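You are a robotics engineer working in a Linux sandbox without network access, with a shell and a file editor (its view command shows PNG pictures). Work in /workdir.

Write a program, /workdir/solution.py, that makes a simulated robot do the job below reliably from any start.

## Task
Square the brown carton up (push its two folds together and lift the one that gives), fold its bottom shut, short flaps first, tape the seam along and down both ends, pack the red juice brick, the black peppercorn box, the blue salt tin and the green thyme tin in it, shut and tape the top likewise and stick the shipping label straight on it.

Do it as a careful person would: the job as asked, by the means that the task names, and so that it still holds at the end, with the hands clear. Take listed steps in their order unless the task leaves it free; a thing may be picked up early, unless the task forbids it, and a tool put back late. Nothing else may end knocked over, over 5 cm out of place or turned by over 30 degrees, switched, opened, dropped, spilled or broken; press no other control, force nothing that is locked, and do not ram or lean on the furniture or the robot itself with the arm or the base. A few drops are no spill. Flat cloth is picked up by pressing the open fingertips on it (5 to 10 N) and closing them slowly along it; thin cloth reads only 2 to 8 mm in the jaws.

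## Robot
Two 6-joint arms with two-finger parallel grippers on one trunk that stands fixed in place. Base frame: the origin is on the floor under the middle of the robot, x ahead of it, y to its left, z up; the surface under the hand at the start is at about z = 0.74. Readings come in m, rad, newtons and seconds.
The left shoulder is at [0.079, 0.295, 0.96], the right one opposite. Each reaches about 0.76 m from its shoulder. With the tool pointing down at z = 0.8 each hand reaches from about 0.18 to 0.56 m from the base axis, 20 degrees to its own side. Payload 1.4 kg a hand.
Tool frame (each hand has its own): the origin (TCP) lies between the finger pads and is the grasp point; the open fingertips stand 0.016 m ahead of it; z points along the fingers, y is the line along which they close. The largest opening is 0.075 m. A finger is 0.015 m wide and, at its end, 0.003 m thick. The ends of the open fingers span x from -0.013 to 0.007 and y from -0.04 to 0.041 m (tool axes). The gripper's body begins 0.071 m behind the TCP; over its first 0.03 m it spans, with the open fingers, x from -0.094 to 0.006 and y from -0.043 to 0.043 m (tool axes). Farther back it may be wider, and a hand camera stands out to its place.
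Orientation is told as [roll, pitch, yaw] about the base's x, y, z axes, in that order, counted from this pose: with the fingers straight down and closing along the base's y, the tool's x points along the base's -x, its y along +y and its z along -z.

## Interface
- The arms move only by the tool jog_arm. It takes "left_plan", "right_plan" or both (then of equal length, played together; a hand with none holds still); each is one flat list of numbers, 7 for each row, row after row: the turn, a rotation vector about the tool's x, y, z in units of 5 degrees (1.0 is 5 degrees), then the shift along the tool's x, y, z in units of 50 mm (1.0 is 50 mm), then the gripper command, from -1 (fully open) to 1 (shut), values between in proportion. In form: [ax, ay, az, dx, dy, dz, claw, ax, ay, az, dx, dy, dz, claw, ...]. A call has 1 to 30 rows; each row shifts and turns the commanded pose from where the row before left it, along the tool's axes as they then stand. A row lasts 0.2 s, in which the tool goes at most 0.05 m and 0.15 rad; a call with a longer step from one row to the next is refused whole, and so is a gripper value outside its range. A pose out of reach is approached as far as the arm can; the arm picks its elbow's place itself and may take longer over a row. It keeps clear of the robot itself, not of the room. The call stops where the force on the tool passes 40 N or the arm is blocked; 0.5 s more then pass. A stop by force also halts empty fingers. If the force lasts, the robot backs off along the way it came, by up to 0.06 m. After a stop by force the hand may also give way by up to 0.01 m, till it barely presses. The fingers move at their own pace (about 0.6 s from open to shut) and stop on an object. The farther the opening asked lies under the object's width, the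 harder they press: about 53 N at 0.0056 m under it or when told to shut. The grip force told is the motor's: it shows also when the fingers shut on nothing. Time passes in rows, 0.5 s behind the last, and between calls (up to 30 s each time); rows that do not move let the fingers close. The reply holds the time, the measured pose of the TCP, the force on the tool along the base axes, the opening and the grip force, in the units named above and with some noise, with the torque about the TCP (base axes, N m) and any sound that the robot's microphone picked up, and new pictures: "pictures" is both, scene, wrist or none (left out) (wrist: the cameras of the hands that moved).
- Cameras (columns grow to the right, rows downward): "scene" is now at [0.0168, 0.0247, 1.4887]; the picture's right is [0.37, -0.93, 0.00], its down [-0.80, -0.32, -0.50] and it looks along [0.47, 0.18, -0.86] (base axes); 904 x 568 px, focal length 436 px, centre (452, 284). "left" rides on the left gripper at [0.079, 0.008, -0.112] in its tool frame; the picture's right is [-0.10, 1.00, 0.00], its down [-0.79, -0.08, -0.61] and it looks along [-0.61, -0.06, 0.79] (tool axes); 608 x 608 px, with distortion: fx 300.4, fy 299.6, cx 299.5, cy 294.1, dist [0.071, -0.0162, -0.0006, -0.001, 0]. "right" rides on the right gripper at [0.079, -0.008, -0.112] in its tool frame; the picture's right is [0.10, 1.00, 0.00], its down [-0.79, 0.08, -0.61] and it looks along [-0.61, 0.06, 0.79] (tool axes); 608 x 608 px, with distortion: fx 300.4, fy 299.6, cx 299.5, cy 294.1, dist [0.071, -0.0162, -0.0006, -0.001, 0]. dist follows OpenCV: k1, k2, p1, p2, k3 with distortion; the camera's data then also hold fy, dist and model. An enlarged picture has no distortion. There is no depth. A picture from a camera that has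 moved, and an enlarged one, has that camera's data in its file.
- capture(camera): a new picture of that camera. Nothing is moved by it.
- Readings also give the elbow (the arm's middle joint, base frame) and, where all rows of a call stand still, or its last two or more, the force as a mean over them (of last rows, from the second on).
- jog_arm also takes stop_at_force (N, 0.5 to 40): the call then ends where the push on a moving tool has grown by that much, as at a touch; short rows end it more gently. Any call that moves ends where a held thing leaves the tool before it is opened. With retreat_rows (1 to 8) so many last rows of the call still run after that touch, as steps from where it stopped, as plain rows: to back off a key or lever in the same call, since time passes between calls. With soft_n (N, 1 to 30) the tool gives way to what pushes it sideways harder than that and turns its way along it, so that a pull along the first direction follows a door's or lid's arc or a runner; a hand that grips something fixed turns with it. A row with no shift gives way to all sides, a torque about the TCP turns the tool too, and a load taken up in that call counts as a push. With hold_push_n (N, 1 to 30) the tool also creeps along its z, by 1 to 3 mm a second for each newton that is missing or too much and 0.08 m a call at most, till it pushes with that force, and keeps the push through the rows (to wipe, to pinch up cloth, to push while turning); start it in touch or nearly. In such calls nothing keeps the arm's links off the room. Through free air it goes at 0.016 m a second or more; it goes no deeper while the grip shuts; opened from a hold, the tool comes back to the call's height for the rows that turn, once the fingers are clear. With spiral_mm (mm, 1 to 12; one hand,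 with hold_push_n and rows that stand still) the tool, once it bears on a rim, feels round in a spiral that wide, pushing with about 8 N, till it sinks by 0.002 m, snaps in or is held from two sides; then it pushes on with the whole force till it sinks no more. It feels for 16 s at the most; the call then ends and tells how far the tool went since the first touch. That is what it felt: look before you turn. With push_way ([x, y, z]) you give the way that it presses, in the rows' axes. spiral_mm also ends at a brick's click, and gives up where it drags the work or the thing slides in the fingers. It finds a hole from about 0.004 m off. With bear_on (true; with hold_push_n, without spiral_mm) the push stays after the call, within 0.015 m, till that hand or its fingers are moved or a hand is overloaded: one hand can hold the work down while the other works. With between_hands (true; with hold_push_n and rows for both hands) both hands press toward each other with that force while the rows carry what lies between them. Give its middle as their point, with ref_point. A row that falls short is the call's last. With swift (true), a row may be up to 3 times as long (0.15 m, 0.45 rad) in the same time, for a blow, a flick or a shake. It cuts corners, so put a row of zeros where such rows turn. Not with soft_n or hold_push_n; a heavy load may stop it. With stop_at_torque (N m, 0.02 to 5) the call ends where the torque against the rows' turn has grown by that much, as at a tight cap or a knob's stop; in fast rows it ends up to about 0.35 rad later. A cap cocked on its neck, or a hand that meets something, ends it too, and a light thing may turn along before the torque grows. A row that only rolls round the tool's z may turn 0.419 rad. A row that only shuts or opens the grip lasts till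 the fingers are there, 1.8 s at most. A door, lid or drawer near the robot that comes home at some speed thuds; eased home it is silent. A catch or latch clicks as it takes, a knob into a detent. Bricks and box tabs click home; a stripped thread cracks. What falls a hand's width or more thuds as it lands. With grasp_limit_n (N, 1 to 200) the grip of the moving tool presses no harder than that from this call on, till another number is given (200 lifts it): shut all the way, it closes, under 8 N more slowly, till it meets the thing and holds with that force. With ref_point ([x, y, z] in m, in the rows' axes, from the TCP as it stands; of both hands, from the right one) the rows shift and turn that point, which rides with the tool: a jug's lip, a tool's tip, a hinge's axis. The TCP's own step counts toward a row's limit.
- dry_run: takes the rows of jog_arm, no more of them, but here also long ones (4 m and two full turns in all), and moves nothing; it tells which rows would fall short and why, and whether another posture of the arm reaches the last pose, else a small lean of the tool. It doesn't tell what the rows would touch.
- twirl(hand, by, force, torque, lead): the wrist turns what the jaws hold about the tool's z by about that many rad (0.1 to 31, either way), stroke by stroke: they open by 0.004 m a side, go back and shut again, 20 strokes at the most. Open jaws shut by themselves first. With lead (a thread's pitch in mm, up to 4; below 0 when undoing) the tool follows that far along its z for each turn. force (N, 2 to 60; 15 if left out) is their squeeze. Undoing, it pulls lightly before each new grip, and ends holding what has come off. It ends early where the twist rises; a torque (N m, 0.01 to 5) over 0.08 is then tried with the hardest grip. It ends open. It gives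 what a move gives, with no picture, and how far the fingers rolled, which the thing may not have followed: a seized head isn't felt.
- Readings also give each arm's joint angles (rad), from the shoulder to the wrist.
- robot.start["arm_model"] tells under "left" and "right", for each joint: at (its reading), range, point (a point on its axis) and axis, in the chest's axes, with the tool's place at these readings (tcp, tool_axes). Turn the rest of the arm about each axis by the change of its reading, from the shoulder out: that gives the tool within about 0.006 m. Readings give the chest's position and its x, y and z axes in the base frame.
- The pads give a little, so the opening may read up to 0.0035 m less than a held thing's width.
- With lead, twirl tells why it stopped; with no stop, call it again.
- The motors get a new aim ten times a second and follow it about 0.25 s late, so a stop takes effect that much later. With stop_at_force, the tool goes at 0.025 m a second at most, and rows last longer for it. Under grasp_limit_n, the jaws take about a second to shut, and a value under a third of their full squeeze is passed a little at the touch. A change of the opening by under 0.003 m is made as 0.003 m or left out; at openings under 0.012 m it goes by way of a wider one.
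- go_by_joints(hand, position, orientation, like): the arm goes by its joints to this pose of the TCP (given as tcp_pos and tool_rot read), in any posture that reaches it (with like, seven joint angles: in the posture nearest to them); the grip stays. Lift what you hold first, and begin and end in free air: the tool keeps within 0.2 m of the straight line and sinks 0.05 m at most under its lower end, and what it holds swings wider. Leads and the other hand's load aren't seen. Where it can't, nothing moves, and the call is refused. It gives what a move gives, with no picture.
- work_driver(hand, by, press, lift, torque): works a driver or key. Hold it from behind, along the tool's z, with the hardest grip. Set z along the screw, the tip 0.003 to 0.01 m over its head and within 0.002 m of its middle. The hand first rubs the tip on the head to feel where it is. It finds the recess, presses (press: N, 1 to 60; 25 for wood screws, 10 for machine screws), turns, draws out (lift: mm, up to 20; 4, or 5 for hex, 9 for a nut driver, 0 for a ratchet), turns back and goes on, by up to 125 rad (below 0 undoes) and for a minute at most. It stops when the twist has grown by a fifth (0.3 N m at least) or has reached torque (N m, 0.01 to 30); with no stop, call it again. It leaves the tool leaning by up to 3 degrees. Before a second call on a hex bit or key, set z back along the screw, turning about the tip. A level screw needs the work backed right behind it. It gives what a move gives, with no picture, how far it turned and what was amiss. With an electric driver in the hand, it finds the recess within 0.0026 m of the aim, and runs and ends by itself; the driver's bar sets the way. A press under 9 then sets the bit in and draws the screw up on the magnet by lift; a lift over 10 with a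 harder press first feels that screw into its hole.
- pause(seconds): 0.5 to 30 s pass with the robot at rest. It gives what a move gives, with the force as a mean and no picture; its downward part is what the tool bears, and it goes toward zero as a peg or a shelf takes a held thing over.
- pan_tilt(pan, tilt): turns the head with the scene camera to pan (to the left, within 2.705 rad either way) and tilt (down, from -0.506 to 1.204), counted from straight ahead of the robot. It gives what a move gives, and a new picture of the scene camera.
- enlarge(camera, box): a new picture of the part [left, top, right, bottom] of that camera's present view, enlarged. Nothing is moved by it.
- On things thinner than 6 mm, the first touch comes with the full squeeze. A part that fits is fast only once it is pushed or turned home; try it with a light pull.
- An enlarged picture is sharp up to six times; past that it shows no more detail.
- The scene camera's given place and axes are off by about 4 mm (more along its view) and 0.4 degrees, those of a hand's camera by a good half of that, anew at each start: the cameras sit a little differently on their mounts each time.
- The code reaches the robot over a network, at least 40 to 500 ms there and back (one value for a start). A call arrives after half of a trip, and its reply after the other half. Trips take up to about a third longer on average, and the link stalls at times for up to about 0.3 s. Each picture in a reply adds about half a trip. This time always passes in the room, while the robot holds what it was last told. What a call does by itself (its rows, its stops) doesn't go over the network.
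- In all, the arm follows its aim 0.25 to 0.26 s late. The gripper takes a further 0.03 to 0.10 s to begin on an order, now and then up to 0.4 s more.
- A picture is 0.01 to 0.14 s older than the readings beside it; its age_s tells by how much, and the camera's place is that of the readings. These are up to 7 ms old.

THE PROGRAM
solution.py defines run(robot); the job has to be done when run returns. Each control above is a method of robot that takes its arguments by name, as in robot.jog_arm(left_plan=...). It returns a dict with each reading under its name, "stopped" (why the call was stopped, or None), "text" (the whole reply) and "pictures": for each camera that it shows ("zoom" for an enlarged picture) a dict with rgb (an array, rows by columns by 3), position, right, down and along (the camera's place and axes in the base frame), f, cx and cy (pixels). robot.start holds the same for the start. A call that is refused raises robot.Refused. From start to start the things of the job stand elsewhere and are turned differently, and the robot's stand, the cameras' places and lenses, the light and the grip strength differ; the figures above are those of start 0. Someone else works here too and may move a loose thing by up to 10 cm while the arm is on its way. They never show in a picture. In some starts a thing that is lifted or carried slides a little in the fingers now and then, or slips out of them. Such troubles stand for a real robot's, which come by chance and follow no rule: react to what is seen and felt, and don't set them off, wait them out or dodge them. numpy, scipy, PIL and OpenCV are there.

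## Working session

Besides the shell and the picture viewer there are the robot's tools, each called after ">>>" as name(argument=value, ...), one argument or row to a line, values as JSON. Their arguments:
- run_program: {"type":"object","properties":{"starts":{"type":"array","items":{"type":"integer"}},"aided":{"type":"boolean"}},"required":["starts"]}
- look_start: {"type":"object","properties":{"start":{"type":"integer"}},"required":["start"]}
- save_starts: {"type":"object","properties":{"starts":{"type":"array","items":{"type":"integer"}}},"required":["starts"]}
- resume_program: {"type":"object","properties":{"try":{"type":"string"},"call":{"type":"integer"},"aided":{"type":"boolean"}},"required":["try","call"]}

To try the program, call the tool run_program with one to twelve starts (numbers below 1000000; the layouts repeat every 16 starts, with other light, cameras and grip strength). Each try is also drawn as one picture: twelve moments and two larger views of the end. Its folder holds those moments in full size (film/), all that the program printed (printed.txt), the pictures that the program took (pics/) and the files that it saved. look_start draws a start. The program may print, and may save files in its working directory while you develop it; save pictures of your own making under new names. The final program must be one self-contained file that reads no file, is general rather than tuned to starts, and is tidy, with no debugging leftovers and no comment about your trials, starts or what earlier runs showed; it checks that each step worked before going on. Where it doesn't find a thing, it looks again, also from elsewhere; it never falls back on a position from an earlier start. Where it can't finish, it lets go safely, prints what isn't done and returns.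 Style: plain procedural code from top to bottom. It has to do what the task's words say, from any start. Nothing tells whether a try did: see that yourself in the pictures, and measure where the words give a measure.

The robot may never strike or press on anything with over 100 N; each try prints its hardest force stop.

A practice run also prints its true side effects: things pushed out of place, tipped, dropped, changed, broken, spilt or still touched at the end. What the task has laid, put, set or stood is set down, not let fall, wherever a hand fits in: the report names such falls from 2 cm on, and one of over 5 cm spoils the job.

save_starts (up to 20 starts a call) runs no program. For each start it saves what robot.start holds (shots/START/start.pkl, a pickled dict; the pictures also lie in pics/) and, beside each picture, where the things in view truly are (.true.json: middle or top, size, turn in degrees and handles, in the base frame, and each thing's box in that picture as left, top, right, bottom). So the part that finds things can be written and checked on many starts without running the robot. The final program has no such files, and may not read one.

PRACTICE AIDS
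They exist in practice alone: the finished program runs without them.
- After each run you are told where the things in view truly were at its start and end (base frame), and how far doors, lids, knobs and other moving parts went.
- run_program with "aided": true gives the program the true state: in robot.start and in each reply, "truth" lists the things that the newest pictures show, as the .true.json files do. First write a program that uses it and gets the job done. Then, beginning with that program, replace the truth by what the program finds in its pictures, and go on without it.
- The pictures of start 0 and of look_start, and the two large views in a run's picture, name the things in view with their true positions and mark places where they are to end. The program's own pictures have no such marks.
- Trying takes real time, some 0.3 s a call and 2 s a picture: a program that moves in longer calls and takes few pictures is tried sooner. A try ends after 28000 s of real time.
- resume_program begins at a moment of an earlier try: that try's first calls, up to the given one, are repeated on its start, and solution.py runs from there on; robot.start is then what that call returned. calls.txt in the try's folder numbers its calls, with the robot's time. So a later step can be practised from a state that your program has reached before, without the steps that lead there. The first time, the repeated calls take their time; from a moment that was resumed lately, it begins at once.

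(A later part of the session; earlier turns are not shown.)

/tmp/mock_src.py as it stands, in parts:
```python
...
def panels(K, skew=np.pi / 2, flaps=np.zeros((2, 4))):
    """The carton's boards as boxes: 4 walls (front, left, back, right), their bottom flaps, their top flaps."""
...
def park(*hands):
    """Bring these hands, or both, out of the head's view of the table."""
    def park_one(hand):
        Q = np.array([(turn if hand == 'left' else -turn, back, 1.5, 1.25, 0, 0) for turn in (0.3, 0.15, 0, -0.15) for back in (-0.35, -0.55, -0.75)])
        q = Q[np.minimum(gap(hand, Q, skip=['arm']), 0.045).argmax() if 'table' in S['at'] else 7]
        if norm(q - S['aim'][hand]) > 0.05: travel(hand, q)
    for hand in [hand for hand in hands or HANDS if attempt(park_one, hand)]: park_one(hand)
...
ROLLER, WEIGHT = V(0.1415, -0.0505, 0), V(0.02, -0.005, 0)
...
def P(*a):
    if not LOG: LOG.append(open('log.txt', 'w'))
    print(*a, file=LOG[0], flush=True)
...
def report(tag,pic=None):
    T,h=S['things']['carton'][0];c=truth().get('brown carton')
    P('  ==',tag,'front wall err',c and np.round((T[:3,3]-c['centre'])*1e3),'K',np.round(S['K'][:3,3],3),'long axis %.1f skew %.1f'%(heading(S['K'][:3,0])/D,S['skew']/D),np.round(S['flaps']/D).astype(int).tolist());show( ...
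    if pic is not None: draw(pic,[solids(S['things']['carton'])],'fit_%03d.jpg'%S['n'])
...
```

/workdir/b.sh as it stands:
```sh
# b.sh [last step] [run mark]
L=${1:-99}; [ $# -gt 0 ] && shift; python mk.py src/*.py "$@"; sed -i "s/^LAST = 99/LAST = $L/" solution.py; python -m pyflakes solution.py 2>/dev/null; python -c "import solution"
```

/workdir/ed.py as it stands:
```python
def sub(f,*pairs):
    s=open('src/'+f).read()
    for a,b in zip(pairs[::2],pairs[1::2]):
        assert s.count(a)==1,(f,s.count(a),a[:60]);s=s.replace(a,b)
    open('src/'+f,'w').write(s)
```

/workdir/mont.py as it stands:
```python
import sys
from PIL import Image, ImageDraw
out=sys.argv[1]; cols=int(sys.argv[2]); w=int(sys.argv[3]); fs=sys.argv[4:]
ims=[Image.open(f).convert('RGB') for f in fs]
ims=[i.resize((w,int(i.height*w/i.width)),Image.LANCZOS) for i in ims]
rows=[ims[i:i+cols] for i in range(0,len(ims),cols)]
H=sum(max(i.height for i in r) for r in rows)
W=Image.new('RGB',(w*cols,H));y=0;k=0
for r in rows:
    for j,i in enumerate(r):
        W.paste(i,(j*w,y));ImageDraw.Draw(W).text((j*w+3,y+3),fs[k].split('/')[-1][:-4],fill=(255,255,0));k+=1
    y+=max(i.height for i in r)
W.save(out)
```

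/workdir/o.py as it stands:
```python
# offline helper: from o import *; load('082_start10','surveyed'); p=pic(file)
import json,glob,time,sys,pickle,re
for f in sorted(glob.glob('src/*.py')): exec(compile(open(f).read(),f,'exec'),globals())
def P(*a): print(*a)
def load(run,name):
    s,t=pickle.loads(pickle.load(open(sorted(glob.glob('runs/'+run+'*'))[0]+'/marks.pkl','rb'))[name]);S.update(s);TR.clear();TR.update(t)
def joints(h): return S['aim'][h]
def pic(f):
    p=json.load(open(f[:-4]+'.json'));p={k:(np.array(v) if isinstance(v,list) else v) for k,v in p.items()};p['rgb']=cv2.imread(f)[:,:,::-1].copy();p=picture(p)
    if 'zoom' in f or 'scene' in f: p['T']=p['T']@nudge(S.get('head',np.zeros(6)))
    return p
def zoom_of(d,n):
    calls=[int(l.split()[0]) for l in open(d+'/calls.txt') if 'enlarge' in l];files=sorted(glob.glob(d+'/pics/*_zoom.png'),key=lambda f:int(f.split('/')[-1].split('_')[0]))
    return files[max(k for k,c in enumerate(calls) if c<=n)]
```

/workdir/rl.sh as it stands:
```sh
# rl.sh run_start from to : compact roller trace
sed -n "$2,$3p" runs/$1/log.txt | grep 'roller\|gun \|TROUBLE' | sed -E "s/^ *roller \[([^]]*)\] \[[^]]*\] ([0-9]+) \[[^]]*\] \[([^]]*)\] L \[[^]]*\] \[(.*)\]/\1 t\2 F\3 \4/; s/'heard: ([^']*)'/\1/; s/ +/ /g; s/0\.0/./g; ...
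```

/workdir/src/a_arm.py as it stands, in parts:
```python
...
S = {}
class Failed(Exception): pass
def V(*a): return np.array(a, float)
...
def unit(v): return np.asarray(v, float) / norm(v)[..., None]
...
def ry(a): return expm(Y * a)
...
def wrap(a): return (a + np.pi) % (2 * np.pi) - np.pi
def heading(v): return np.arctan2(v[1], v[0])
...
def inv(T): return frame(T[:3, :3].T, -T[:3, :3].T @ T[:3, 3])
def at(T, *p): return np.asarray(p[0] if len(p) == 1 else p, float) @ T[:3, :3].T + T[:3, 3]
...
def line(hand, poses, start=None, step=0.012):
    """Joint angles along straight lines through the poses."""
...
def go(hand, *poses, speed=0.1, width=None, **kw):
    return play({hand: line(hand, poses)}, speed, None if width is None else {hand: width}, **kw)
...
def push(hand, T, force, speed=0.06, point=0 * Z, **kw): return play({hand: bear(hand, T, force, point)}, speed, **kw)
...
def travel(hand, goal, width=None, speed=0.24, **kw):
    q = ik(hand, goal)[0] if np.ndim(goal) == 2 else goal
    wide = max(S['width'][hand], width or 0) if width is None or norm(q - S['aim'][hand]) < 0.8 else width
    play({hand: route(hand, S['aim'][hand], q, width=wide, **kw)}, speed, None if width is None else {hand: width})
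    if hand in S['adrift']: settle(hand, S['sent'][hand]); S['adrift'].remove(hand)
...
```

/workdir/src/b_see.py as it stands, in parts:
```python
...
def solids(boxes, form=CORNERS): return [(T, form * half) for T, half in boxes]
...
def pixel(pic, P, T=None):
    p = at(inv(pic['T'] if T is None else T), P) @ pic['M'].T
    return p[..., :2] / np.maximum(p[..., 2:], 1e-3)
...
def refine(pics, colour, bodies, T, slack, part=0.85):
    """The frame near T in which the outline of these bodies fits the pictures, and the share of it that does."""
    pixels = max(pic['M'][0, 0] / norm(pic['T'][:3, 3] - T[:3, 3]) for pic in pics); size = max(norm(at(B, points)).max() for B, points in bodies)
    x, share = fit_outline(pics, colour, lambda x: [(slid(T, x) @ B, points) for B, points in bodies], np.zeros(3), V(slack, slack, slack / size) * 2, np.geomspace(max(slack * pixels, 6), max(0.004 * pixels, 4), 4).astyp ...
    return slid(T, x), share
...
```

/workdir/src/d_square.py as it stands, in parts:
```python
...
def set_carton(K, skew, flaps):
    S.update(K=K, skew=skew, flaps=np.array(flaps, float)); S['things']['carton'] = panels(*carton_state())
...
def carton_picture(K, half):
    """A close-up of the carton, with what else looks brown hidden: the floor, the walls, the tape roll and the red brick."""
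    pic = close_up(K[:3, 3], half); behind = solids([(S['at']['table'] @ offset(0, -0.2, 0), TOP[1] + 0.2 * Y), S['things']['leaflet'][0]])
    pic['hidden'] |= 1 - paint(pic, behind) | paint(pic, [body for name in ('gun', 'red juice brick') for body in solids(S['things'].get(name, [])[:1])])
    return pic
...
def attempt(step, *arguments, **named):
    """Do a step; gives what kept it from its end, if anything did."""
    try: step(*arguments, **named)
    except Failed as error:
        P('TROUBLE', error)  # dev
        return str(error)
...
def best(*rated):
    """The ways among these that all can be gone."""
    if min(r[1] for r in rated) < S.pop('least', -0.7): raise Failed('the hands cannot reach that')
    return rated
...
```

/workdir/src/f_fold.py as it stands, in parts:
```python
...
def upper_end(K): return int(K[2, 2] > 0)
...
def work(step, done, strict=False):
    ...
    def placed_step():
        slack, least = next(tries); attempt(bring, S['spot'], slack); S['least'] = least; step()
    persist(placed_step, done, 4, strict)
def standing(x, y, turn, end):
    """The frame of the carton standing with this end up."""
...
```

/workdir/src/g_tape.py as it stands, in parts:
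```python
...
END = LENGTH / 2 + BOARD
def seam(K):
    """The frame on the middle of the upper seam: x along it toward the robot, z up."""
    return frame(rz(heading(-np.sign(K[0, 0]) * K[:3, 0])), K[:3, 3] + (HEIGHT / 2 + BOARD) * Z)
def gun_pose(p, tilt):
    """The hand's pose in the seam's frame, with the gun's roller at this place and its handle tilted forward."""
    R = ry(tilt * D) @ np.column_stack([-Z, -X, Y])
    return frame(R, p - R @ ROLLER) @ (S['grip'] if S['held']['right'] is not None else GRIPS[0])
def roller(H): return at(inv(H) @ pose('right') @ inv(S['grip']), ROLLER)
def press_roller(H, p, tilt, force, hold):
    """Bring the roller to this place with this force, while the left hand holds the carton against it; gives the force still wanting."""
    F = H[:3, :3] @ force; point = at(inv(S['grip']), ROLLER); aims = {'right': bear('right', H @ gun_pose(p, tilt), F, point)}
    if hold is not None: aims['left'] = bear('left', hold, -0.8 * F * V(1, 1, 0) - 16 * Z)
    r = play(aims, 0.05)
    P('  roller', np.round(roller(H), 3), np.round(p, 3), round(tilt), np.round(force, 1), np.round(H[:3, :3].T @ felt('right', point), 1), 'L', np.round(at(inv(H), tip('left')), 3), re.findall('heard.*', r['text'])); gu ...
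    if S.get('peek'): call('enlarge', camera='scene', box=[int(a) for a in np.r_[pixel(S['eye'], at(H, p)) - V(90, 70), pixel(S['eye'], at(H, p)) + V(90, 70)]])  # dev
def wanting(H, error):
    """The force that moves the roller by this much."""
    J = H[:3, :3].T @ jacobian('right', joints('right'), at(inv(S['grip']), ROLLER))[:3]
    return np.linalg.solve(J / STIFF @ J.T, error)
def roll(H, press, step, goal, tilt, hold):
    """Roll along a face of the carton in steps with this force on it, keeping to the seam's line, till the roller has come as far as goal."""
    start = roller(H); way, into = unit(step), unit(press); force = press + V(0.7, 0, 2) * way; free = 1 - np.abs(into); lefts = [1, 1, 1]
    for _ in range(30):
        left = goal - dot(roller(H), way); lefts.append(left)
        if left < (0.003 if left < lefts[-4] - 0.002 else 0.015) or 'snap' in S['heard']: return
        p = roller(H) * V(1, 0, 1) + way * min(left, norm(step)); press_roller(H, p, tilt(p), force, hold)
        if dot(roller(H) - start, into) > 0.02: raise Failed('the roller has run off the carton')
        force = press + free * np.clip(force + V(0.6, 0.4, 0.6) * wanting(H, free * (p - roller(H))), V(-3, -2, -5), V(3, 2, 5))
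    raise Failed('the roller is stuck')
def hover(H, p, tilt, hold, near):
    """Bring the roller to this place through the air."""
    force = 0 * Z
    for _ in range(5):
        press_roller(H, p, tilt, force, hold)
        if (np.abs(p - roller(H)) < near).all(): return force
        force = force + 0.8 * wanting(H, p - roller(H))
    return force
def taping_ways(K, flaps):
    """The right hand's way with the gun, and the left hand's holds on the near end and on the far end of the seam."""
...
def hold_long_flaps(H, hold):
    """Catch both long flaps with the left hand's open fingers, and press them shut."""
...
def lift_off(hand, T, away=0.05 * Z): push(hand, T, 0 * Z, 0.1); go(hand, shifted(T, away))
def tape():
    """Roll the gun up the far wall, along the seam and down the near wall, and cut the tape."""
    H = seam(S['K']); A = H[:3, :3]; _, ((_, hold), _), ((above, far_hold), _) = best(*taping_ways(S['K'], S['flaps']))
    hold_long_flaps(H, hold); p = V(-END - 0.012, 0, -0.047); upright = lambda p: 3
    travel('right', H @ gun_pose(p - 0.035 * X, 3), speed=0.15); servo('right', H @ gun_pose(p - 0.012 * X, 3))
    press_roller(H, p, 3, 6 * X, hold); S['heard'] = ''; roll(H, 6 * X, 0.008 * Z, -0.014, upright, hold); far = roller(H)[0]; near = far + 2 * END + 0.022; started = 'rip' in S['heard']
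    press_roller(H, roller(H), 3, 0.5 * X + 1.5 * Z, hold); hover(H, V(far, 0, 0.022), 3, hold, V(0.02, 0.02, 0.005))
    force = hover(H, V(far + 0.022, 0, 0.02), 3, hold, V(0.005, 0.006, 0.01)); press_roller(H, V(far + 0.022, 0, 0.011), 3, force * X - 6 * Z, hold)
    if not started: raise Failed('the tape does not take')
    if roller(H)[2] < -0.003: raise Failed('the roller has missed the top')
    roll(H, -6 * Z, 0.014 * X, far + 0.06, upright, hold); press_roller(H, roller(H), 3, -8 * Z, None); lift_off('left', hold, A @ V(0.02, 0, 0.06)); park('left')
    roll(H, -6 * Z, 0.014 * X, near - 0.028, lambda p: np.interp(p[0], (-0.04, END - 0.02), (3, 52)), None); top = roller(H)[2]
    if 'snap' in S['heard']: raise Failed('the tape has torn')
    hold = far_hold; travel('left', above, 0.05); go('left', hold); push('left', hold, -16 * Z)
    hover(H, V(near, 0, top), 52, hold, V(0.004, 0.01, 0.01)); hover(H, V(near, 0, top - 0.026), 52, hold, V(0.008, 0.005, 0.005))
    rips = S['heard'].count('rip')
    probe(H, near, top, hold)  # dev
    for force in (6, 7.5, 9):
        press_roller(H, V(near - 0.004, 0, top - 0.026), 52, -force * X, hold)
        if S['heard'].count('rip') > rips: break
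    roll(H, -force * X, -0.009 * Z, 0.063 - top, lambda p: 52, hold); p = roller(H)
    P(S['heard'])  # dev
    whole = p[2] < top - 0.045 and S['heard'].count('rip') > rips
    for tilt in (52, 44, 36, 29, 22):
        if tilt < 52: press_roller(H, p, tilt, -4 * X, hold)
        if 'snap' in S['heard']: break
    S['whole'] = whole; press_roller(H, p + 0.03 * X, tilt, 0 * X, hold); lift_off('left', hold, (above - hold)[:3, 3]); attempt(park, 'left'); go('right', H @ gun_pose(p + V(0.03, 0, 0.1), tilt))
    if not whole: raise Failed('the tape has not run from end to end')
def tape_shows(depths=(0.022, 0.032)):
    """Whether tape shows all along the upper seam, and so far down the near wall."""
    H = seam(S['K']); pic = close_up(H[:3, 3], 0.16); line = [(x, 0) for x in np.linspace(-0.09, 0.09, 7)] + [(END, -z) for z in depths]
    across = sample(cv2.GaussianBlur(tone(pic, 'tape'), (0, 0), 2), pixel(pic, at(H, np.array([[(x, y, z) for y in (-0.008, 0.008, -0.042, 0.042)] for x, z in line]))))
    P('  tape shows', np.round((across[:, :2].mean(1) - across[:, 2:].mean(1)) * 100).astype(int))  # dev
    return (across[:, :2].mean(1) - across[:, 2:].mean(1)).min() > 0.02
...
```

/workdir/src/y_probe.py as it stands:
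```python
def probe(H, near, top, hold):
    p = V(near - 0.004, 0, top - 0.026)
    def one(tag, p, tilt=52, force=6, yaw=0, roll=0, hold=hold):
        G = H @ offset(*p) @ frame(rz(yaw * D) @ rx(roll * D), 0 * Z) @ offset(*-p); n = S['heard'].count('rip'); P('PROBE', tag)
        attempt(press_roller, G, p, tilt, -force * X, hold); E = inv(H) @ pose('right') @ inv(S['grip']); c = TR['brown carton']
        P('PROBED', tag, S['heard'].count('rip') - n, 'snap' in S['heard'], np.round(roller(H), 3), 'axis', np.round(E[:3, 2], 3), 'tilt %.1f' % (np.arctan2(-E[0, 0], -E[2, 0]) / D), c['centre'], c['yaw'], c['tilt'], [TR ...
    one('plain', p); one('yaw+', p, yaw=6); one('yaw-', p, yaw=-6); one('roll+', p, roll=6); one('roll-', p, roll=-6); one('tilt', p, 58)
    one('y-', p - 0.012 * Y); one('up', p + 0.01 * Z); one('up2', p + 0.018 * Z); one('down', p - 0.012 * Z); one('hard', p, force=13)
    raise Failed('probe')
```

```bash
cd /workdir; grep "PROBED\|TROUBLE" runs/105_start65/log.txt
```

```text
PROBED plain 0 False [ 0.114  0.007 -0.013] axis [0.031 1.    0.006] tilt 53.7 [0.47, 0.023, 0.795] -31.0 90 [90.3, 90.3, 90.0, 90.0]
PROBED yaw+ 0 False [ 0.115  0.006 -0.019] axis [-0.07   0.998  0.007] tilt 53.0 [0.47, 0.023, 0.795] -31.0 90 [90.3, 90.3, 90.0, 90.0]
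PROBED yaw- 0 False [ 0.115  0.006 -0.018] axis [0.101 0.995 0.02 ] tilt 53.5 [0.47, 0.023, 0.795] -31.0 90 [90.3, 90.3, 90.0, 90.0]
PROBED roll+ 0 False [ 0.114  0.009 -0.02 ] axis [0.023 0.992 0.125] tilt 54.5 [0.47, 0.023, 0.795] -31.0 90 [90.3, 90.3, 90.0, 90.0]
PROBED roll- 0 False [ 0.114  0.006 -0.019] axis [ 0.019  0.996 -0.087] tilt 53.0 [0.47, 0.023, 0.795] -31.0 90 [90.3, 90.3, 90.0, 90.0]
PROBED tilt 0 False [ 0.114  0.008 -0.02 ] axis [0.017 1.    0.01 ] tilt 58.7 [0.47, 0.023, 0.795] -31.0 90 [90.3, 90.3, 90.0, 90.0]
PROBED y- 1 False [ 0.114  0.    -0.023] axis [0.024 0.999 0.03 ] tilt 54.1 [0.47, 0.023, 0.795] -31.0 90 [90.3, 90.3, 90.0, 90.0]
PROBED up 0 False [ 0.114  0.004 -0.009] axis [0.02  1.    0.014] tilt 53.3 [0.47, 0.023, 0.795] -31.0 90 [90.3, 90.3, 90.0, 90.0]
PROBED up2 0 False [ 0.114  0.007 -0.005] axis [0.016 1.    0.02 ] tilt 53.5 [0.47, 0.023, 0.795] -31.0 90 [90.3, 90.3, 90.0, 90.0]
PROBED down 1 False [ 0.114  0.004 -0.023] axis [0.022 1.    0.001] tilt 53.3 [0.47, 0.023, 0.795] -31.0 90 [90.3, 90.3, 90.0, 90.0]
PROBED hard 0 False [ 0.111  0.007 -0.02 ] axis [0.021 1.    0.016] tilt 53.9 [0.47, 0.023, 0.795] -31.0 90 [90.3, 90.2, 90.0, 90.0]
TROUBLE probe
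```

```bash
cd /workdir && cat > t15.py <<'E'
from o import *
load('103_start65','s9'); H=seam(S['K']); print(np.round(H[:3,3],4), heading(H[:3,0])/D)
ims=[]
for f,r in (('933',V(0.116,0.005,-0.015)),('943',V(0.112,0.006,-0.057))):
    p=pic('runs/104_start65/pics/%s_zoom.png'%f); k=4; im=cv2.resize(np.clip(p['rgb'][:,:,::-1]*1.7,0,255).astype(np.uint8),None,fx=k,fy=k,interpolation=cv2.INTER_CUBIC)
    def ln(P,c): cv2.polylines(im,[((pixel(p,at(H,np.array(P)))+0.5)*k).astype(np.int32)],False,c,1)
    for y in (-0.024,0,0.024): ln([(-0.1,y,0),(END,y,0),(END,y,-0.11)],(255,255,0))
    ln([(END,-0.078,0),(END,0.078,0),(END,0.078,-0.11)],(255,255,0))
    for y,c in ((0.025,(0,255,0)),(0.035,(0,0,255))): ln([r+V(0.012*np.cos(a),y,0.012*np.sin(a)) for a in np.linspace(0,6.3,30)],c)
    G=gun_pose.__globals__['frame'](ry(53.5*D)@np.column_stack([-Z,-X,Y]),0*Z)
    for z,c in ((0.024,(0,255,0)),(-0.024,(0,255,0))): ln([r+at(G,V(0.0345+0.055*np.cos(a),0.0075+0.055*np.sin(a),z)-ROLLER) for a in np.linspace(0,6.3,60)],c)
    h,w=im.shape[:2]; ims.append(im[int(h*0.15):int(h*0.8),int(w*0.3):int(w*0.7)])
cv2.imwrite('v/m.png',cv2.resize(np.hstack(ims),None,fx=0.65,fy=0.65,interpolation=cv2.INTER_AREA))
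E
python t15.py
```

```text
[ 0.4308 -0.0429  0.8512] 148.81458152618657
```

View /workdir/v/m.png

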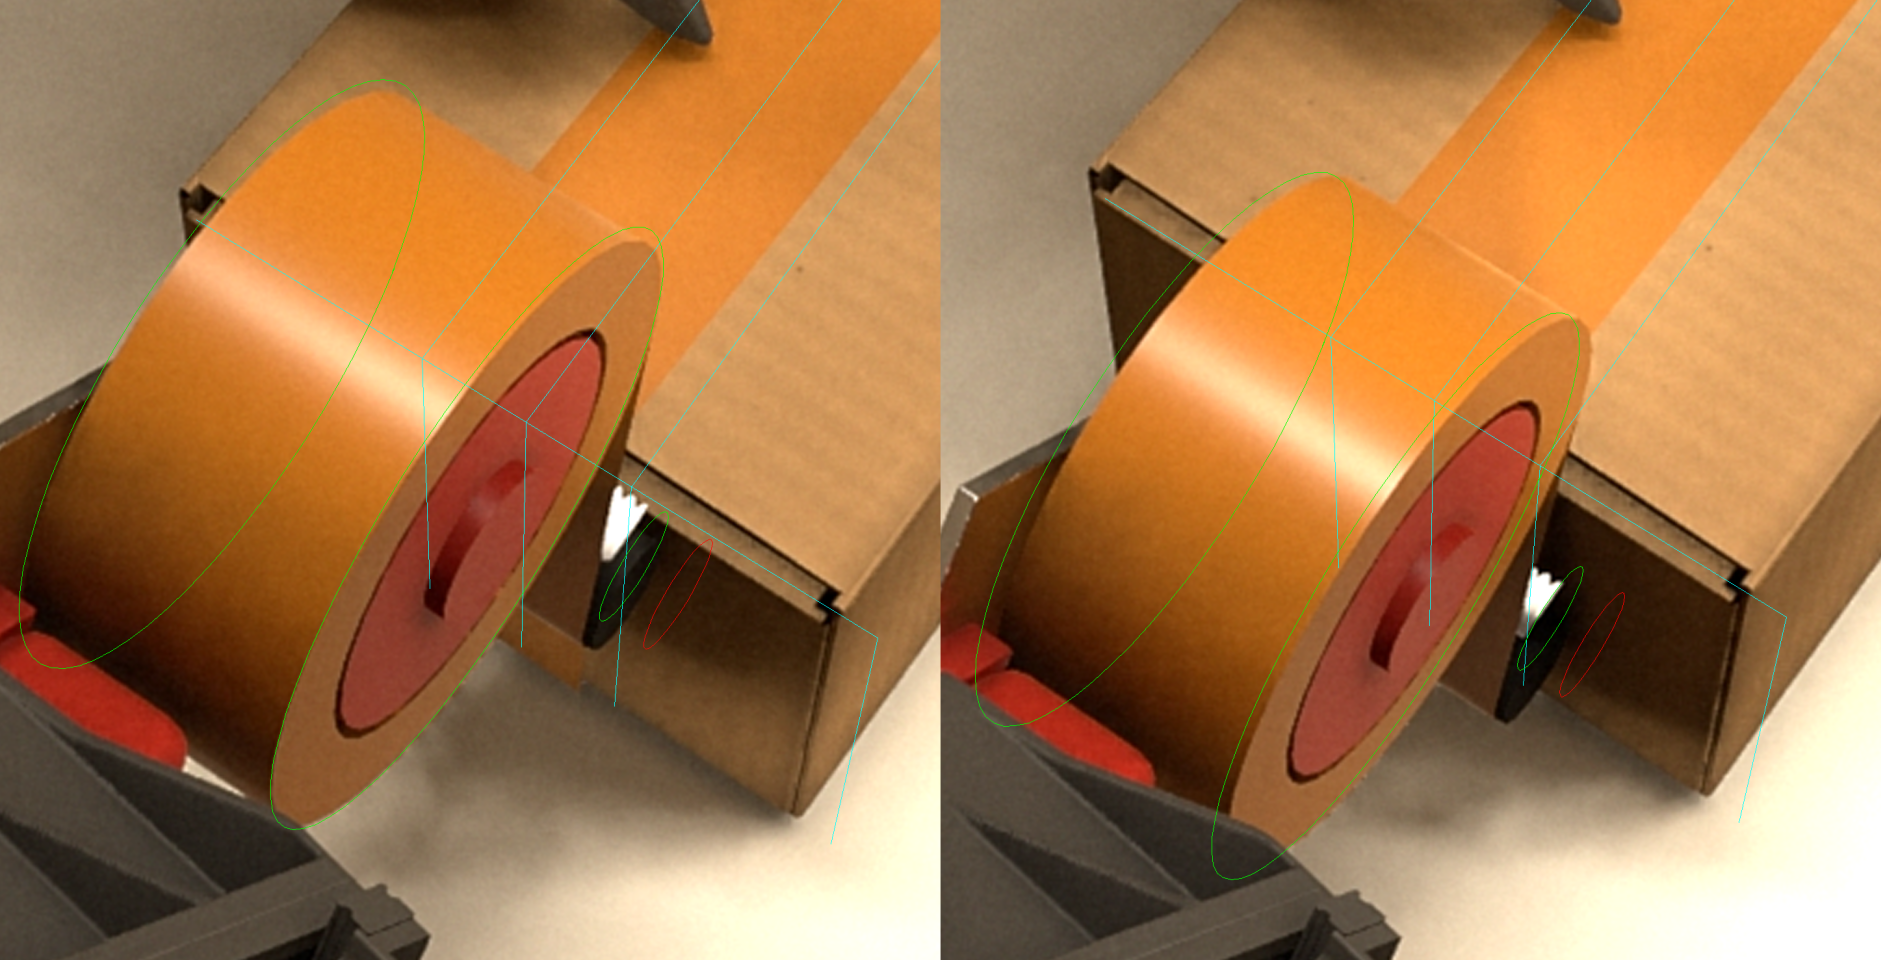

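```bash
cd /workdir && sed -n 1450,1553p runs/103_start78/log.txt | grep -v "^   T\|chose" | cut -c1-200 | sed 's/  */ /g' | tail -48
```

```text
#809 t=1612.3 r p=[ 0.3191 -0.3743 1.1349] F=[-0.4 0.5 1.3] o=0.0295
 shares [0.92 0.93]
 == measured 0.92 front wall err [-2. -1. -0.] K [ 0.434 -0.026 0.795] long axis 160.4 skew 87.8 [[90, 90, 90, 90], [53, 88, 37, 88]]
 at gun 0.83 [ 0.357 -0.475 0.769] 27 err [0 2 0] 1.1
#813 t=1619.6 r p=[ 0.327 -0.5139 0.8368] F=[ 2.8 0.5 -3.2] o=0.0546
 at gun 0.77 [ 0.354 -0.478 0.769] 27 err [-3 -1 0] 0.9
#815 t=1622.1 r p=[ 0.3202 -0.5124 0.7916] F=[ 2.3 0.6 -2.9] o=0.0546
#816 t=1623.2 r p=[ 0.319 -0.5106 0.7892] F=[ 1.4 0.4 -1.5] o=0.0546
#817 t=1625.0 r p=[ 0.3227 -0.5155 0.7565] F=[ 2.4 0.1 -4.1] o=0.0546
#818 t=1626.2 r p=[ 0.3228 -0.5165 0.752 ] F=[ 2.3 0.4 -4. ] o=0.0546
#819 t=1627.4 r p=[ 0.3215 -0.5149 0.7501] F=[ 1.7 0.5 -2.9] o=0.0546
#820 t=1629.0 r p=[ 0.3221 -0.5153 0.75 ] F=[ 1.3 0.5 -2.4] o=0.0217
#821 t=1631.1 r p=[ 0.3212 -0.5122 0.8265] F=[-0.9 -1. 2.5] o=0.0217
 gun lifted off (array([ 2., 1., -0.]), -1, 2) F [-1.2 -0.6 0.9] o 0.0217
#822 t=1634.7 l p=[0.3657 0.0005 0.9373] F=[ 0.3 0.5 -0.7] o=0.0750
#823 t=1636.1 l p=[ 0.371 -0.0049 0.9264] F=[ 0.6 0.1 -1.8] o=0.0750
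#824 t=1637.2 l p=[ 0.3677 -0.0027 0.9184] F=[ 0.1 0.4 -0.2] o=0.0750
#825 t=1638.8 l p=[ 0.3668 -0.0013 0.9008] F=[ 0.2 -0.1 -2.2] o=0.0750
 l [ 0.072 -0.001 0.05 ] [-0.2 0. -2.2] r [-0.057 0.496 -0.024] [0.4 1.1 2.3]
#826 t=1640.4 l p=[ 0.3648 -0.0038 0.8834] F=[ 0.6 0.4 -6.3] o=0.0640
 l [0.073 0.002 0.032] [-0.4 -0.6 -6.3] r [-0.058 0.496 -0.024] [0.4 1.1 2.2]
#827 t=1642.0 l p=[ 0.3636 -0.0037 0.8694] F=[ 0.9 0.2 -11.1] o=0.0499
 l [0.074 0.002 0.018] [ -0.8 -0.4 -11.1] r [-0.058 0.496 -0.024] [0.3 1.1 2.1]
#828 t=1643.7 l p=[ 0.3636 -0.001 0.8501] F=[ 0.4 0.1 -16.1] o=0.0435
 l [ 0.075 -0. -0.001] [ -0.4 -0.3 -16.1] r [-0.058 0.497 -0.024] [0.3 1.1 2. ]
#829 t=1650.9 r p=[ 0.6079 -0.0741 0.9882] F=[0.5 1.4 0.2] o=0.0217
#830 t=1652.5 r p=[ 0.5941 -0.0621 0.9824] F=[-0.3 -0.8 1.7] o=0.0217
#831 t=1653.6 r p=[ 0.5861 -0.0629 0.995 ] F=[0.6 0.3 1. ] o=0.0217
#832 t=1656.3 r p=[ 0.5731 -0.0598 0.9839] F=[-7.6 -0.9 -1.5] o=0.0217 | l p=[ 0.3655 -0.0008 0.8503] F=[ 4.7 -1.4 -16. ] o=0.0435 heard: rip, snap, rip
 roller [-0.112 0.004 -0.055] [-0.12 0. -0.047] 3 [6. 0. 0.] [4.3 1.1 1.3] L [ 0.073 -0.001 -0.001] ['heard: rip, snap, rip']
#833 t=1657.7 r p=[ 0.5705 -0.0589 0.9913] F=[-8.4 -0.4 -1. ] o=0.0217 | l p=[ 0.3655 -0.0008 0.8503] F=[ 4.7 -1.4 -16. ] o=0.0435 heard: snap, rip
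 roller [-0.112 0.002 -0.048] [-0.112 0. -0.047] 3 [6. 0. 2.] [4.8 0.4 1.6] L [ 0.073 -0.001 -0.001] ['heard: snap, rip']
#834 t=1659.9 r p=[ 0.5715 -0.0612 0.9916] F=[0.1 0.7 0.3] o=0.0217 | l p=[ 0.3638 -0.0007 0.85 ] F=[ 0.8 -0. -16.1] o=0.0435
 roller [-0.117 0.003 -0.048] [-0.112 0.002 -0.048] 3 [0.5 0. 1.5] [0.2 0.4 1.3] L [ 0.075 -0. -0.001] []
#835 t=1662.4 r p=[ 0.5734 -0.0603 1.0442] F=[-0.8 -1.7 1. ] o=0.0217 | l p=[ 0.3635 -0.001 0.8499] F=[ 0.5 0.2 -16.1] o=0.0435
 roller [-0.114 0.005 0.006] [-0.112 0. 0.022] 3 [0. 0. 0.] [-0.1 2.4 2.9] L [ 0.075 -0. -0.001] []
#836 t=1663.8 r p=[ 0.5699 -0.0593 1.0558] F=[-0.8 -1.1 1.8] o=0.0217 | l p=[0.3643 0. 0.8502] F=[ 1.1 0.6 -16.3] o=0.0435
 roller [-0.11 0.003 0.017] [-0.112 0. 0.022] 3 [0.5 1. 2.8] [-0. 1.4 3. ] L [ 0.074 -0.001 -0.001] []
#837 t=1665.5 r p=[ 0.5518 -0.0508 1.0533] F=[ 0.8 -0.2 0.3] o=0.0217 | l p=[ 0.3639 -0.0005 0.8503] F=[ 0.6 0.1 -16.3] o=0.0435 heard: snap, rip
 roller [-0.09 0.002 0.015] [-0.09 0. 0.02] 3 [0. 0. 0.] [-0.5 0.7 0.8] L [ 0.075 -0.001 -0.001] ['heard: snap, rip']
#838 t=1667.7 r p=[ 0.5493 -0.0502 1.05 ] F=[ 1.7 1.3 -5.7] o=0.0217 | l p=[ 0.3639 -0.0007 0.8499] F=[ 0.5 0.1 -16.1] o=0.0437
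 roller [-0.089 0.001 0.011] [-0.09 0. 0.011] 3 [ 0. 0. -6.] [-0.4 -0.4 -6.6] L [ 0.074 -0. -0.001] []
#839 t=1669.0 r p=[ 0.5488 -0.0504 1.0492] F=[ 1.4 0.9 -7.2] o=0.0217
 roller [-0.089 0.002 0.01 ] [-0.089 0.001 0.011] 3 [-0. -0. -8.] [-0.3 -0. -8.2] L [ 0.074 -0. -0.001] []
#840 t=1670.8 l p=[ 0.3656 -0.0017 0.852 ] F=[ 0.8 0.1 -0.6] o=0.0437
#841 t=1672.6 l p=[0.3484 0.0061 0.8998] F=[-0.4 1.1 4.4] o=0.0439
#842 t=1675.7 l p=[0.2835 0.3322 1.1898] F=[-2.7 -1.6 1.7] o=0.0439
TROUBLE the tape has torn
```

```bash
cd /workdir && rm src/y_probe.py && cp old/src_103b/g_tape.py src/g_tape.py && python - <<'E'
s=open('src/g_tape.py').read()
a=s.index('def tape():'); b=s.index('def tape_shows')
new='''def track():
    """The seam's frame from a new close-up, as the carton shifts under the hands."""
    pic = carton_picture(S['K'], 0.2); K, share = refine([pic], 'brown', solids(panels(np.eye(4), S['skew'], S['flaps'])), S['K'], 0.012, 0.3)
    P('  track', round(share, 2), np.round(at(inv(seam(S['K'])), seam(K)[:3, 3]), 3), round(wrap(heading(K[:3, 0]) - heading(S['K'][:3, 0])) / D, 1))  # dev
    if share > 0.5: set_carton(K, S['skew'], S['flaps'])
    report('tracked', pic)  # dev
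    return seam(S['K'])
def land(H, p, tilt, press, hold, aside=0):
    """Bring the roller from this place onto a wall; it drifts sideways as the force grows, so the aim is put right till it is on the seam's line."""
    for _ in range(3):
        hover(H, p + aside * Y, tilt, hold, V(0.008, 0.004, 0.004)); press_roller(H, p + aside * Y + 0.005 * unit(press), tilt, press, hold)
        if abs(roller(H)[1]) < 0.005: return
        aside = np.clip(aside - roller(H)[1], -0.018, 0.018)
def tape():
    """Roll the gun up the far wall, along the seam and down the near wall, and cut the tape."""
    _, ((_, hold), _), _ = best(*taping_ways(S['K'], S['flaps'])); hold_long_flaps(seam(S['K']), hold); H = track(); p = V(-END - 0.02, 0, -0.045); upright = lambda p: 3
    travel('right', H @ gun_pose(p - 0.027 * X, 3), speed=0.15); land(H, p, 3, 6 * X, hold); S['heard'] = S['heard'].split('snap')[-1] * 0
    roll(H, 6 * X, 0.008 * Z, -0.014, upright, hold); far = roller(H)[0]; near = far + 2 * END + 0.022; started = 'rip' in S['heard']
    press_roller(H, roller(H), 3, 0.5 * X + 1.5 * Z, hold); hover(H, V(far, 0, 0.022), 3, hold, V(0.02, 0.02, 0.005))
    force = hover(H, V(far + 0.022, 0, 0.02), 3, hold, V(0.005, 0.006, 0.01)); press_roller(H, V(far + 0.022, 0, 0.011), 3, force * X - 6 * Z, hold)
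    if not started: raise Failed('the tape does not take')
    if roller(H)[2] < -0.003: raise Failed('the roller has missed the top')
    roll(H, -6 * Z, 0.014 * X, far + 0.06, upright, hold); press_roller(H, roller(H), 3, -8 * Z, None); lift_off('left', hold, H[:3, :3] @ V(0.02, 0, 0.06)); park('left')
    for goal in (0.03, near - 0.028): H = track(); roll(H, -6 * Z, 0.014 * X, goal, lambda p: np.interp(p[0], (-0.04, END - 0.02), (3, 52)), None)
    if 'snap' in S['heard']: raise Failed('the tape has torn')
    top = roller(H)[2]; (above, hold), _ = taping_ways(S['K'], S['flaps'])[2]; travel('left', above, 0.05); go('left', hold); push('left', hold, -16 * Z)
    hover(H, V(near, 0, top), 52, hold, V(0.004, 0.01, 0.01)); H = track(); rips = S['heard'].count('rip')
    land(H, V(near, 0, top - 0.026), 52, -6 * X, hold, -0.006); roll(H, -6 * X, -0.009 * Z, 0.054 - top, lambda p: 52, hold)
    if S['heard'].count('rip') < rips + 3 and 'snap' not in S['heard']: H = track(); land(H, V(near, 0, top - 0.05), 52, -7.5 * X, hold, -0.006)
    P(S['heard'])  # dev
    p = roller(H)
    for tilt in (52, 44, 36, 29, 22):
        if tilt < 52: press_roller(H, p, tilt, -4 * X, hold)
        if 'snap' in S['heard']: break
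    S['whole'] = True; press_roller(H, p + 0.03 * X, tilt, 0 * X, hold); lift_off('left', hold, (above - hold)[:3, 3]); attempt(park, 'left'); go('right', H @ gun_pose(p + V(0.03, 0, 0.1), tilt))
'''.replace("S['heard'].split('snap')[-1] * 0","''")
s=s[:a]+new+s[b:]
s=s.replace("force + V(0.6, 0.4, 0.6) * wanting(H, free * (p - roller(H))), V(-3, -2, -5), V(3, 2, 5))","force + 0.6 * wanting(H, free * (p - roller(H))), -most, most)").replace("lefts = [1, 1, 1]\n","lefts = [1, 1, 1]; most = V(3, 2 if hold is None else 4, 5)\n")
open('src/g_tape.py','w').write(s)
E
cat > e_.py <<'E'
from ed import sub
sub('f_fold.py', "slack, least = next(tries); attempt(bring, S['spot'], slack); S['least'] = least; step()", """slack, least = next(tries)
        if S['flaps'][upper_end(S['K'])].min() < 56 * D: attempt(bring, S['spot'], slack)
        S['least'] = least; step()""")
E
python e_.py; sh b.sh 9 103_start65 s9
```

```text
runs/103_start65 call 814
```

>>> resume_program(
  try="103_start65",
  call=814,
  aided=true,
)

```text
start 65: the program ran to its end; ended at 1476 s after 81 calls; force stops 0; side effects: none; picture: runs/106_start65/film.png
truly, at the start (base frame, m): brown carton middle [0.413, 0.04, 0.742], turned -105.0 degrees; red juice brick middle [0.348, 0.387, 0.758], turned 56.0 degrees; brown carton inside top [0.368, 0.053, 0.818], turned -105.0 degrees; black peppercorn box middle [0.453, 0.229, 0.755], turned -18.0 degrees; blue salt tin middle [0.536, 0.399, 0.76], turned -25.0 degrees; green thyme tin middle [0.343, 0.261, 0.759], turned 39.0 degrees; shipping label middle [0.557, 0.246, 0.815], turned -96.0 degrees; brown carton back bottom flap middle [0.286, -0.081, 0.751], turned to 0.0 degrees (shut 90.0, open 0.0); brown carton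 front bottom flap middle [0.325, 0.064, 0.742], turned to 0.0 degrees (shut 90.0, open 0.0); brown carton back wall middle [0.375, -0.104, 0.751], turned to 178.0 degrees (shut 90.0, open 0.0); brown carton left bottom flap middle [0.337, 0.092, 0.748], turned to 0.0 degrees (shut 90.0, open 0.0); brown carton left wall middle [0.421, 0.07, 0.748], turned to 2.0 degrees (shut 90.0, open 0.0); brown carton back top flap middle [0.463, -0.128, 0.751], turned to 0.0 degrees (shut 90.0, open 0.0); brown carton front top flap middle [0.502, 0.017, 0.742], turned to 0.0 degrees (shut 90.0, open 0.0); brown carton left top flap middle [0.506, 0.047, 0.748], turned to 0.0 degrees (shut 90.0, open 0.0); label feeder middle [0.583, 0.244, 0.777], turned -96.0 degrees
truly, at the end (base frame, m): brown carton middle [0.474, 0.025, 0.795], turned -34.0 degrees; shipping label middle [0.557, 0.246, 0.815], turned -96.0 degrees; red tape gun middle [0.32, -0.305, 0.769], turned -52.0 degrees; purple shallot pot middle [0.3, -0.52, 0.76], turned 90.0 degrees; blue thyme pot middle [0.375, -0.52, 0.76], turned 90.0 degrees
truly, parts that move: brown carton back bottom flap turns from 90 (shut) to 0 (open) degrees: 0 at the start, 0 to 90 on the way, 90 at the end; brown carton front bottom flap turns from 90 (shut) to 0 (open) degrees: 0 at the start, 0 to 0 on the way, 0 at the end; brown carton back wall turns from 90 (shut) to 0 (open) degrees: 178 at the start, 91.2 to 178 on the way, 91.2 at the end; brown carton left bottom flap turns from 90 (shut) to 0 (open) degrees: 0 at the start, 0 to 89.7 on the way, 89.7 at the end; brown carton left wall turns from 90 (shut) to 0 (open) degrees: 2 at the start, 2 to 88.8 on the way, 88.8 at the end; brown carton back top flap turns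 from 90 (shut) to 0 (open) degrees: 0 at the start, 0 to 90.3 on the way, 90.3 at the end; brown carton front top flap turns from 90 (shut) to 0 (open) degrees: 0 at the start, 0 to 90.3 on the way, 90.3 at the end; brown carton left top flap turns from 90 (shut) to 0 (open) degrees: 0 at the start, 0 to 90 on the way, 90 at the end
```

```bash
cd /workdir; grep "track\|TROUBLE\|tape shows" runs/106_start65/log.txt | cut -c1-150; sh rl.sh 106_start65 1 400
```

```text
  track 0.88 [ 0.    -0.005  0.   ] -2.2
  == tracked front wall err None K [ 0.433 -0.039  0.795] long axis 146.6 skew 89.2 [[90, 90, 90, 90], [90, 90, 90, 90]]
  track 0.9 [0.    0.001 0.   ] 0.1
  == tracked front wall err [-0.  1. -0.] K [ 0.433 -0.039  0.795] long axis 146.7 skew 89.2 [[90, 90, 90, 90], [90, 90, 90, 90]]
  track 0.8 [-0. -0.  0.] 0.1
  == tracked front wall err [ 0.  1. -0.] K [ 0.433 -0.039  0.795] long axis 146.9 skew 89.2 [[90, 90, 90, 90], [90, 90, 90, 90]]
  track 0.77 [ 0. -0.  0.] -0.3
  == tracked front wall err [ 1.  1. -0.] K [ 0.433 -0.039  0.795] long axis 146.5 skew 89.2 [[90, 90, 90, 90], [90, 90, 90, 90]]
  tape shows [21 21 20 20 19 18 18 15 14]
 at gun 0.75 [ 0.324 -0.307 0.769] -52 err [3 0 0] 0.8| at gun 0.73 [ 0.325 -0.305 0.769] -51 err [4 2 0] 1.7| gun lifted off (([-1., -2., 1.]), 0, 1) F [-2.3 3.2 2. ] o .218|-0.125 .05 -.57 t3 F-0.3 1.2 2.6 |-0.128 .01 -.48 t3 F-0.2 1.2 2.5 |-0.112 .03 -.51 t3 F4.4 0.9 0.8 rip|-0.111 -.02 -.43 t3 F5.3 1.5 2.4 rip|-0.111 -.02 -.36 t3 F5.4 2.7 3. |-0.111 0. -.3 t3 F5.5 2.6 3.3 |-0.111 0. -.24 t3 F5.5 2.3 3.5 rip|-0.111 0. -.16 t3 F5.6 2.5 3.4 |-0.116 -.01 -.16 t3 F0.4 0.9 1.6 |-0.11 .06 .07 t3 F0. 2.4 3.2 |-0.112 .01 .2 t3 F0.1 1.7 3. |-.89 .03 .12 t3 F-0.2 0.8 1.7 |-.88 .03 .06 t3 F-0.2 0.4 -5.1 rip|-.74 .01 .06 t3 F 0.5 -0.2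 -6.1 rip|-.61 -.01 .06 t3 F 0.5 0.2 -5.8 rip|-.52 -.01 .05 t3 F 0.5 0.8 -5.6 |-.53 -.01 .05 t3 F-0.1 0.3 -7.9 |-.4 -.01 .06 t3 F 0.4 0.3 -5.9 rip|-.21 .01 .05 t8 F 0. -0. -6.6 rip|-.07 -0. .05 t16 F 0.1 0.1 -6.1 rip| .06 -0. .05 t21 F 0.4 0.2 -5.9 rip|.18 0. .05 t26 F 0.4 0.2 -5.8 |.29 .01 .05 t30 F 0.3 -0.1 -6.1 rip|.47 0. .06 t35 F-0.7 -1.5 -7.3 rip|.62 0. .07 t42 F-0.8 -1.6 -6.3 rip| .76 -.01 .07 t47 F-0.1 -0.7 -5.3 rip|.9 .01 .07 t52 F-0.2 -0.9 -5.9 rip|.96 .02 .07 t52 F 1. 0.3 -5.3 |.97 .02 .07 t52 F 1.5 0.6 -5.2 |.98 .02 .07 t52 F 1.3 0.2 -5.8 |0.128 .02 .04 t52 F-0.1 0.1 0.9 | 0.132 -.07 -.18 t52 F-1. -1. 0.1 | 0.114 0. -.15 t52 F-6.6 -1.5 -1.6 rip| 0.114 .08 -.33 t52 F-5.8 -0.5 -1. rip| 0.114 .06 -.45 t52 F-7. -2.1 -1.4 rip| 0.115 .05 -.47 t44 F-3.5 0.6 0.3 | 0.117 .04 -.47 t36 F-3.4 0.9 0.5 snap| 0.143 .09 -.48 t36 F0.2 0.7 0.8 |
```

```bash
cd /workdir; grep -v "^#" runs/103_start71/log.txt | cut -c1-150; ls runs/103_start71/pics | grep png | tr '\n' ' '; echo; grep -v "^   T" runs/103_start79/log.txt | sed -n '/BEGIN making room/,$p' | sed 's/  */ /g' | cut -c1-190 | head -70
```

```text
BEGIN finding the things 0 0
  hunt carton 0.91
  at carton  [ 0.389 -0.002  0.74 ] 2 err [-2  3 -2] -0.7
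head 0.97 [ 0.18  0.08 -0.36] [-0.1  0.9  1.5]
  hunt table 0.42
  hunt table 0.35
TROUBLE the table is not to be seen
FAILED finding the things the table is not to be seen
000_left.png 000_right.png 000_scene.png 003_scene.png 004_scene.png 005_scene.png 006_scene.png 007_zoom.png 008_scene.png 009_scene.png 010_zoom.png 011_scene.png 012_zoom.png 013_scene.png 014_zoom.png 015_scene.png 016_scene.png 017_scene.png 018_scene.png 019_scene.png 020_scene.png 021_scene.png 
BEGIN making room 89 118
 chose left [0] 0.008 {}
 chose left [0] 0.008 {}
 chose left [0] 0.008 {}
 chose left [0] 0.008 {}
 chose left [0] 0.008 {}
 chose left [0] 0.008 {}
 chose left [0] 0.008 {}
 chose left [0] 0.008 {}
 chose left [0] 0.008 {}
 chose left [0] 0.008 {}
 chose left [20] 0.008 {}
 chose left [0] 0.008 {}
 chose left [0] 0.008 {}
 chose left [0] 0.008 {}
 chose left [0] 0.008 {}
 chose left [0] 0.008 {}
 chose left [320] 0.0067 {'label': ((0.007), 1)}
 chose left [0] 0.008 {}
 chose left [180] 0.0039 {'label': ((0.004), 1)}
 chose left [0] 0.0036 {'label': ((0.004), 1)}
 chose left [0] 0.0031 {'label': ((0.003), 1)}
 chose left [0] 0.0021 {'label': ((0.002), 1)}
 chose left [0] 0.0021 {'label': ((0.002), 1)}
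 chose left [180] 0.0017 {'label': ((0.002), 1)}
STEP carry_item 89 118
 at black 0.93 [0.456 0.309 0.755] 105 err [-1 -1 0] 2.0
 search 1 price 0.09
 search 1 price 0.16
 chose left [0] 0.008 {}
 item black peppercorn box [0.456 0.309] [0.463 0.305] (40, 0.5, 0)
 chose left [180] 0.008 {}
#91 t=133.3 l p=[0.4532 0.3009 0.8343] F=[ 0.3 -0.7 -0.3] o=0.0661
 at black 0.71 [0.461 0.313 0.755] 102 err [4 3 0] -1.5
#93 t=134.9 l p=[0.4614 0.3071 0.7941] F=[ 0.4 -0.7 -0.9] o=0.0661
#94 t=135.7 l p=[0.4657 0.3077 0.7933] F=[ 0.3 -0.6 -1. ] o=0.0661
#95 t=137.1 l p=[0.4683 0.3069 0.764 ] F=[ 0.8 -1.5 -4.4] o=0.0661
#96 t=138.2 l p=[0.4689 0.3071 0.7617] F=[ 1. -2.5 -7.6] o=0.0661
#97 t=139.0 l p=[0.4689 0.3074 0.7616] F=[ 0.8 -2.6 -7.8] o=0.0661
TROUBLE the hand does not get down on the black peppercorn box
#98 t=140.0 l p=[0.4661 0.3065 0.7615] F=[ 0.4 0.1 -0.2] o=0.0749
#99 t=140.8 r p=[ 0.3161 -0.3768 1.1358] F=[-0. -0.1 0. ] o=0.0749
 chose left [0.3, 1] -0.0064 {'table': ((-0.006), 1), 'label': ((0.004), 0)}
#100 t=142.3 l p=[0.4598 0.3119 0.8121] F=[-0.7 1.8 3.9] o=0.0749
#101 t=146.1 l p=[0.2786 0.3663 1.1802] F=[-1.4 -0.6 0.9] o=0.0749
 at black 0.00 [0.461 0.313 0.755] 102 err [-57 34 0] -2.5
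#103 t=151.1 l p=[0.4079 0.2673 0.9125] F=[ 0.2 0.8 -0.3] o=0.0749
#105 t=155.3 l p=[0.2764 0.3681 1.1838] F=[ 0.8 -0.5 -0.1] o=0.0749
 at black 0.00 [0.461 0.313 0.755] 102 err [-57 34 0] -2.5
 hunt black peppercorn box 0.73
 at black [0.519 0.278 0.755] 104 err [ 1 -1 0] 0.2
 at black 0.73 [0.519 0.278 0.755] 104 err [ 1 -1 0] 0.1
STEP carry_item 108 155
 at black 0.73 [0.519 0.278 0.755] 104 err [ 1 -1 0] 0.1
 search -0.76 price 0.22
 search 0.33 price 0.08
 chose left [0] 0.0027 {'green thyme tin': ((0.003), 1)}
 item black peppercorn box [0.519 0.278] [0.338 0.38 ] (-24, 0.5, -14)
 chose left [180] -0.0061 {'label': ((-0.006), 1)}
TROUBLE the hands cannot reach that
#110 t=158.9 l p=[0.2762 0.3675 1.1841] F=[ 0.1 0.2 -0.2] o=0.0749
#111 t=159.8 r p=[ 0.3157 -0.3767 1.1351] F=[0. 0. 0.] o=0.0749
 at black 0.73 [0.519 0.278 0.755] 104 err [ 1 -1 0] 0.1
STEP carry_item 112 160
 at black 0.73 [0.519 0.278 0.755] 104 err [ 1 -1 0] 0.1
 search -0.75 price 0.22
 search 0.33 price 0.08
 chose left [0] 0.0027 {'green thyme tin': ((0.003), 1)}
 item black peppercorn box [0.519 0.278] [0.338 0.38 ] (-24, 0.5, -14)
 chose left [180] -0.006 {'label': ((-0.006), 1)}
```

```bash
cd /workdir && python mont.py v/m.png 3 660 runs/103_start71/pics/{016,017,018}_scene.png runs/103_start79/pics/000_scene.png $(ls runs/103_start79/pics/*_left.png | tail -2 | head -1) $(ls runs/103_start79/pics/*_zoom.png | tail -1); ls runs/103_start79/pics/*_left.png | tail -3
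```

```text
runs/103_start79/pics/052_left.png
runs/103_start79/pics/106_left.png
runs/103_start79/pics/121_left.png
```

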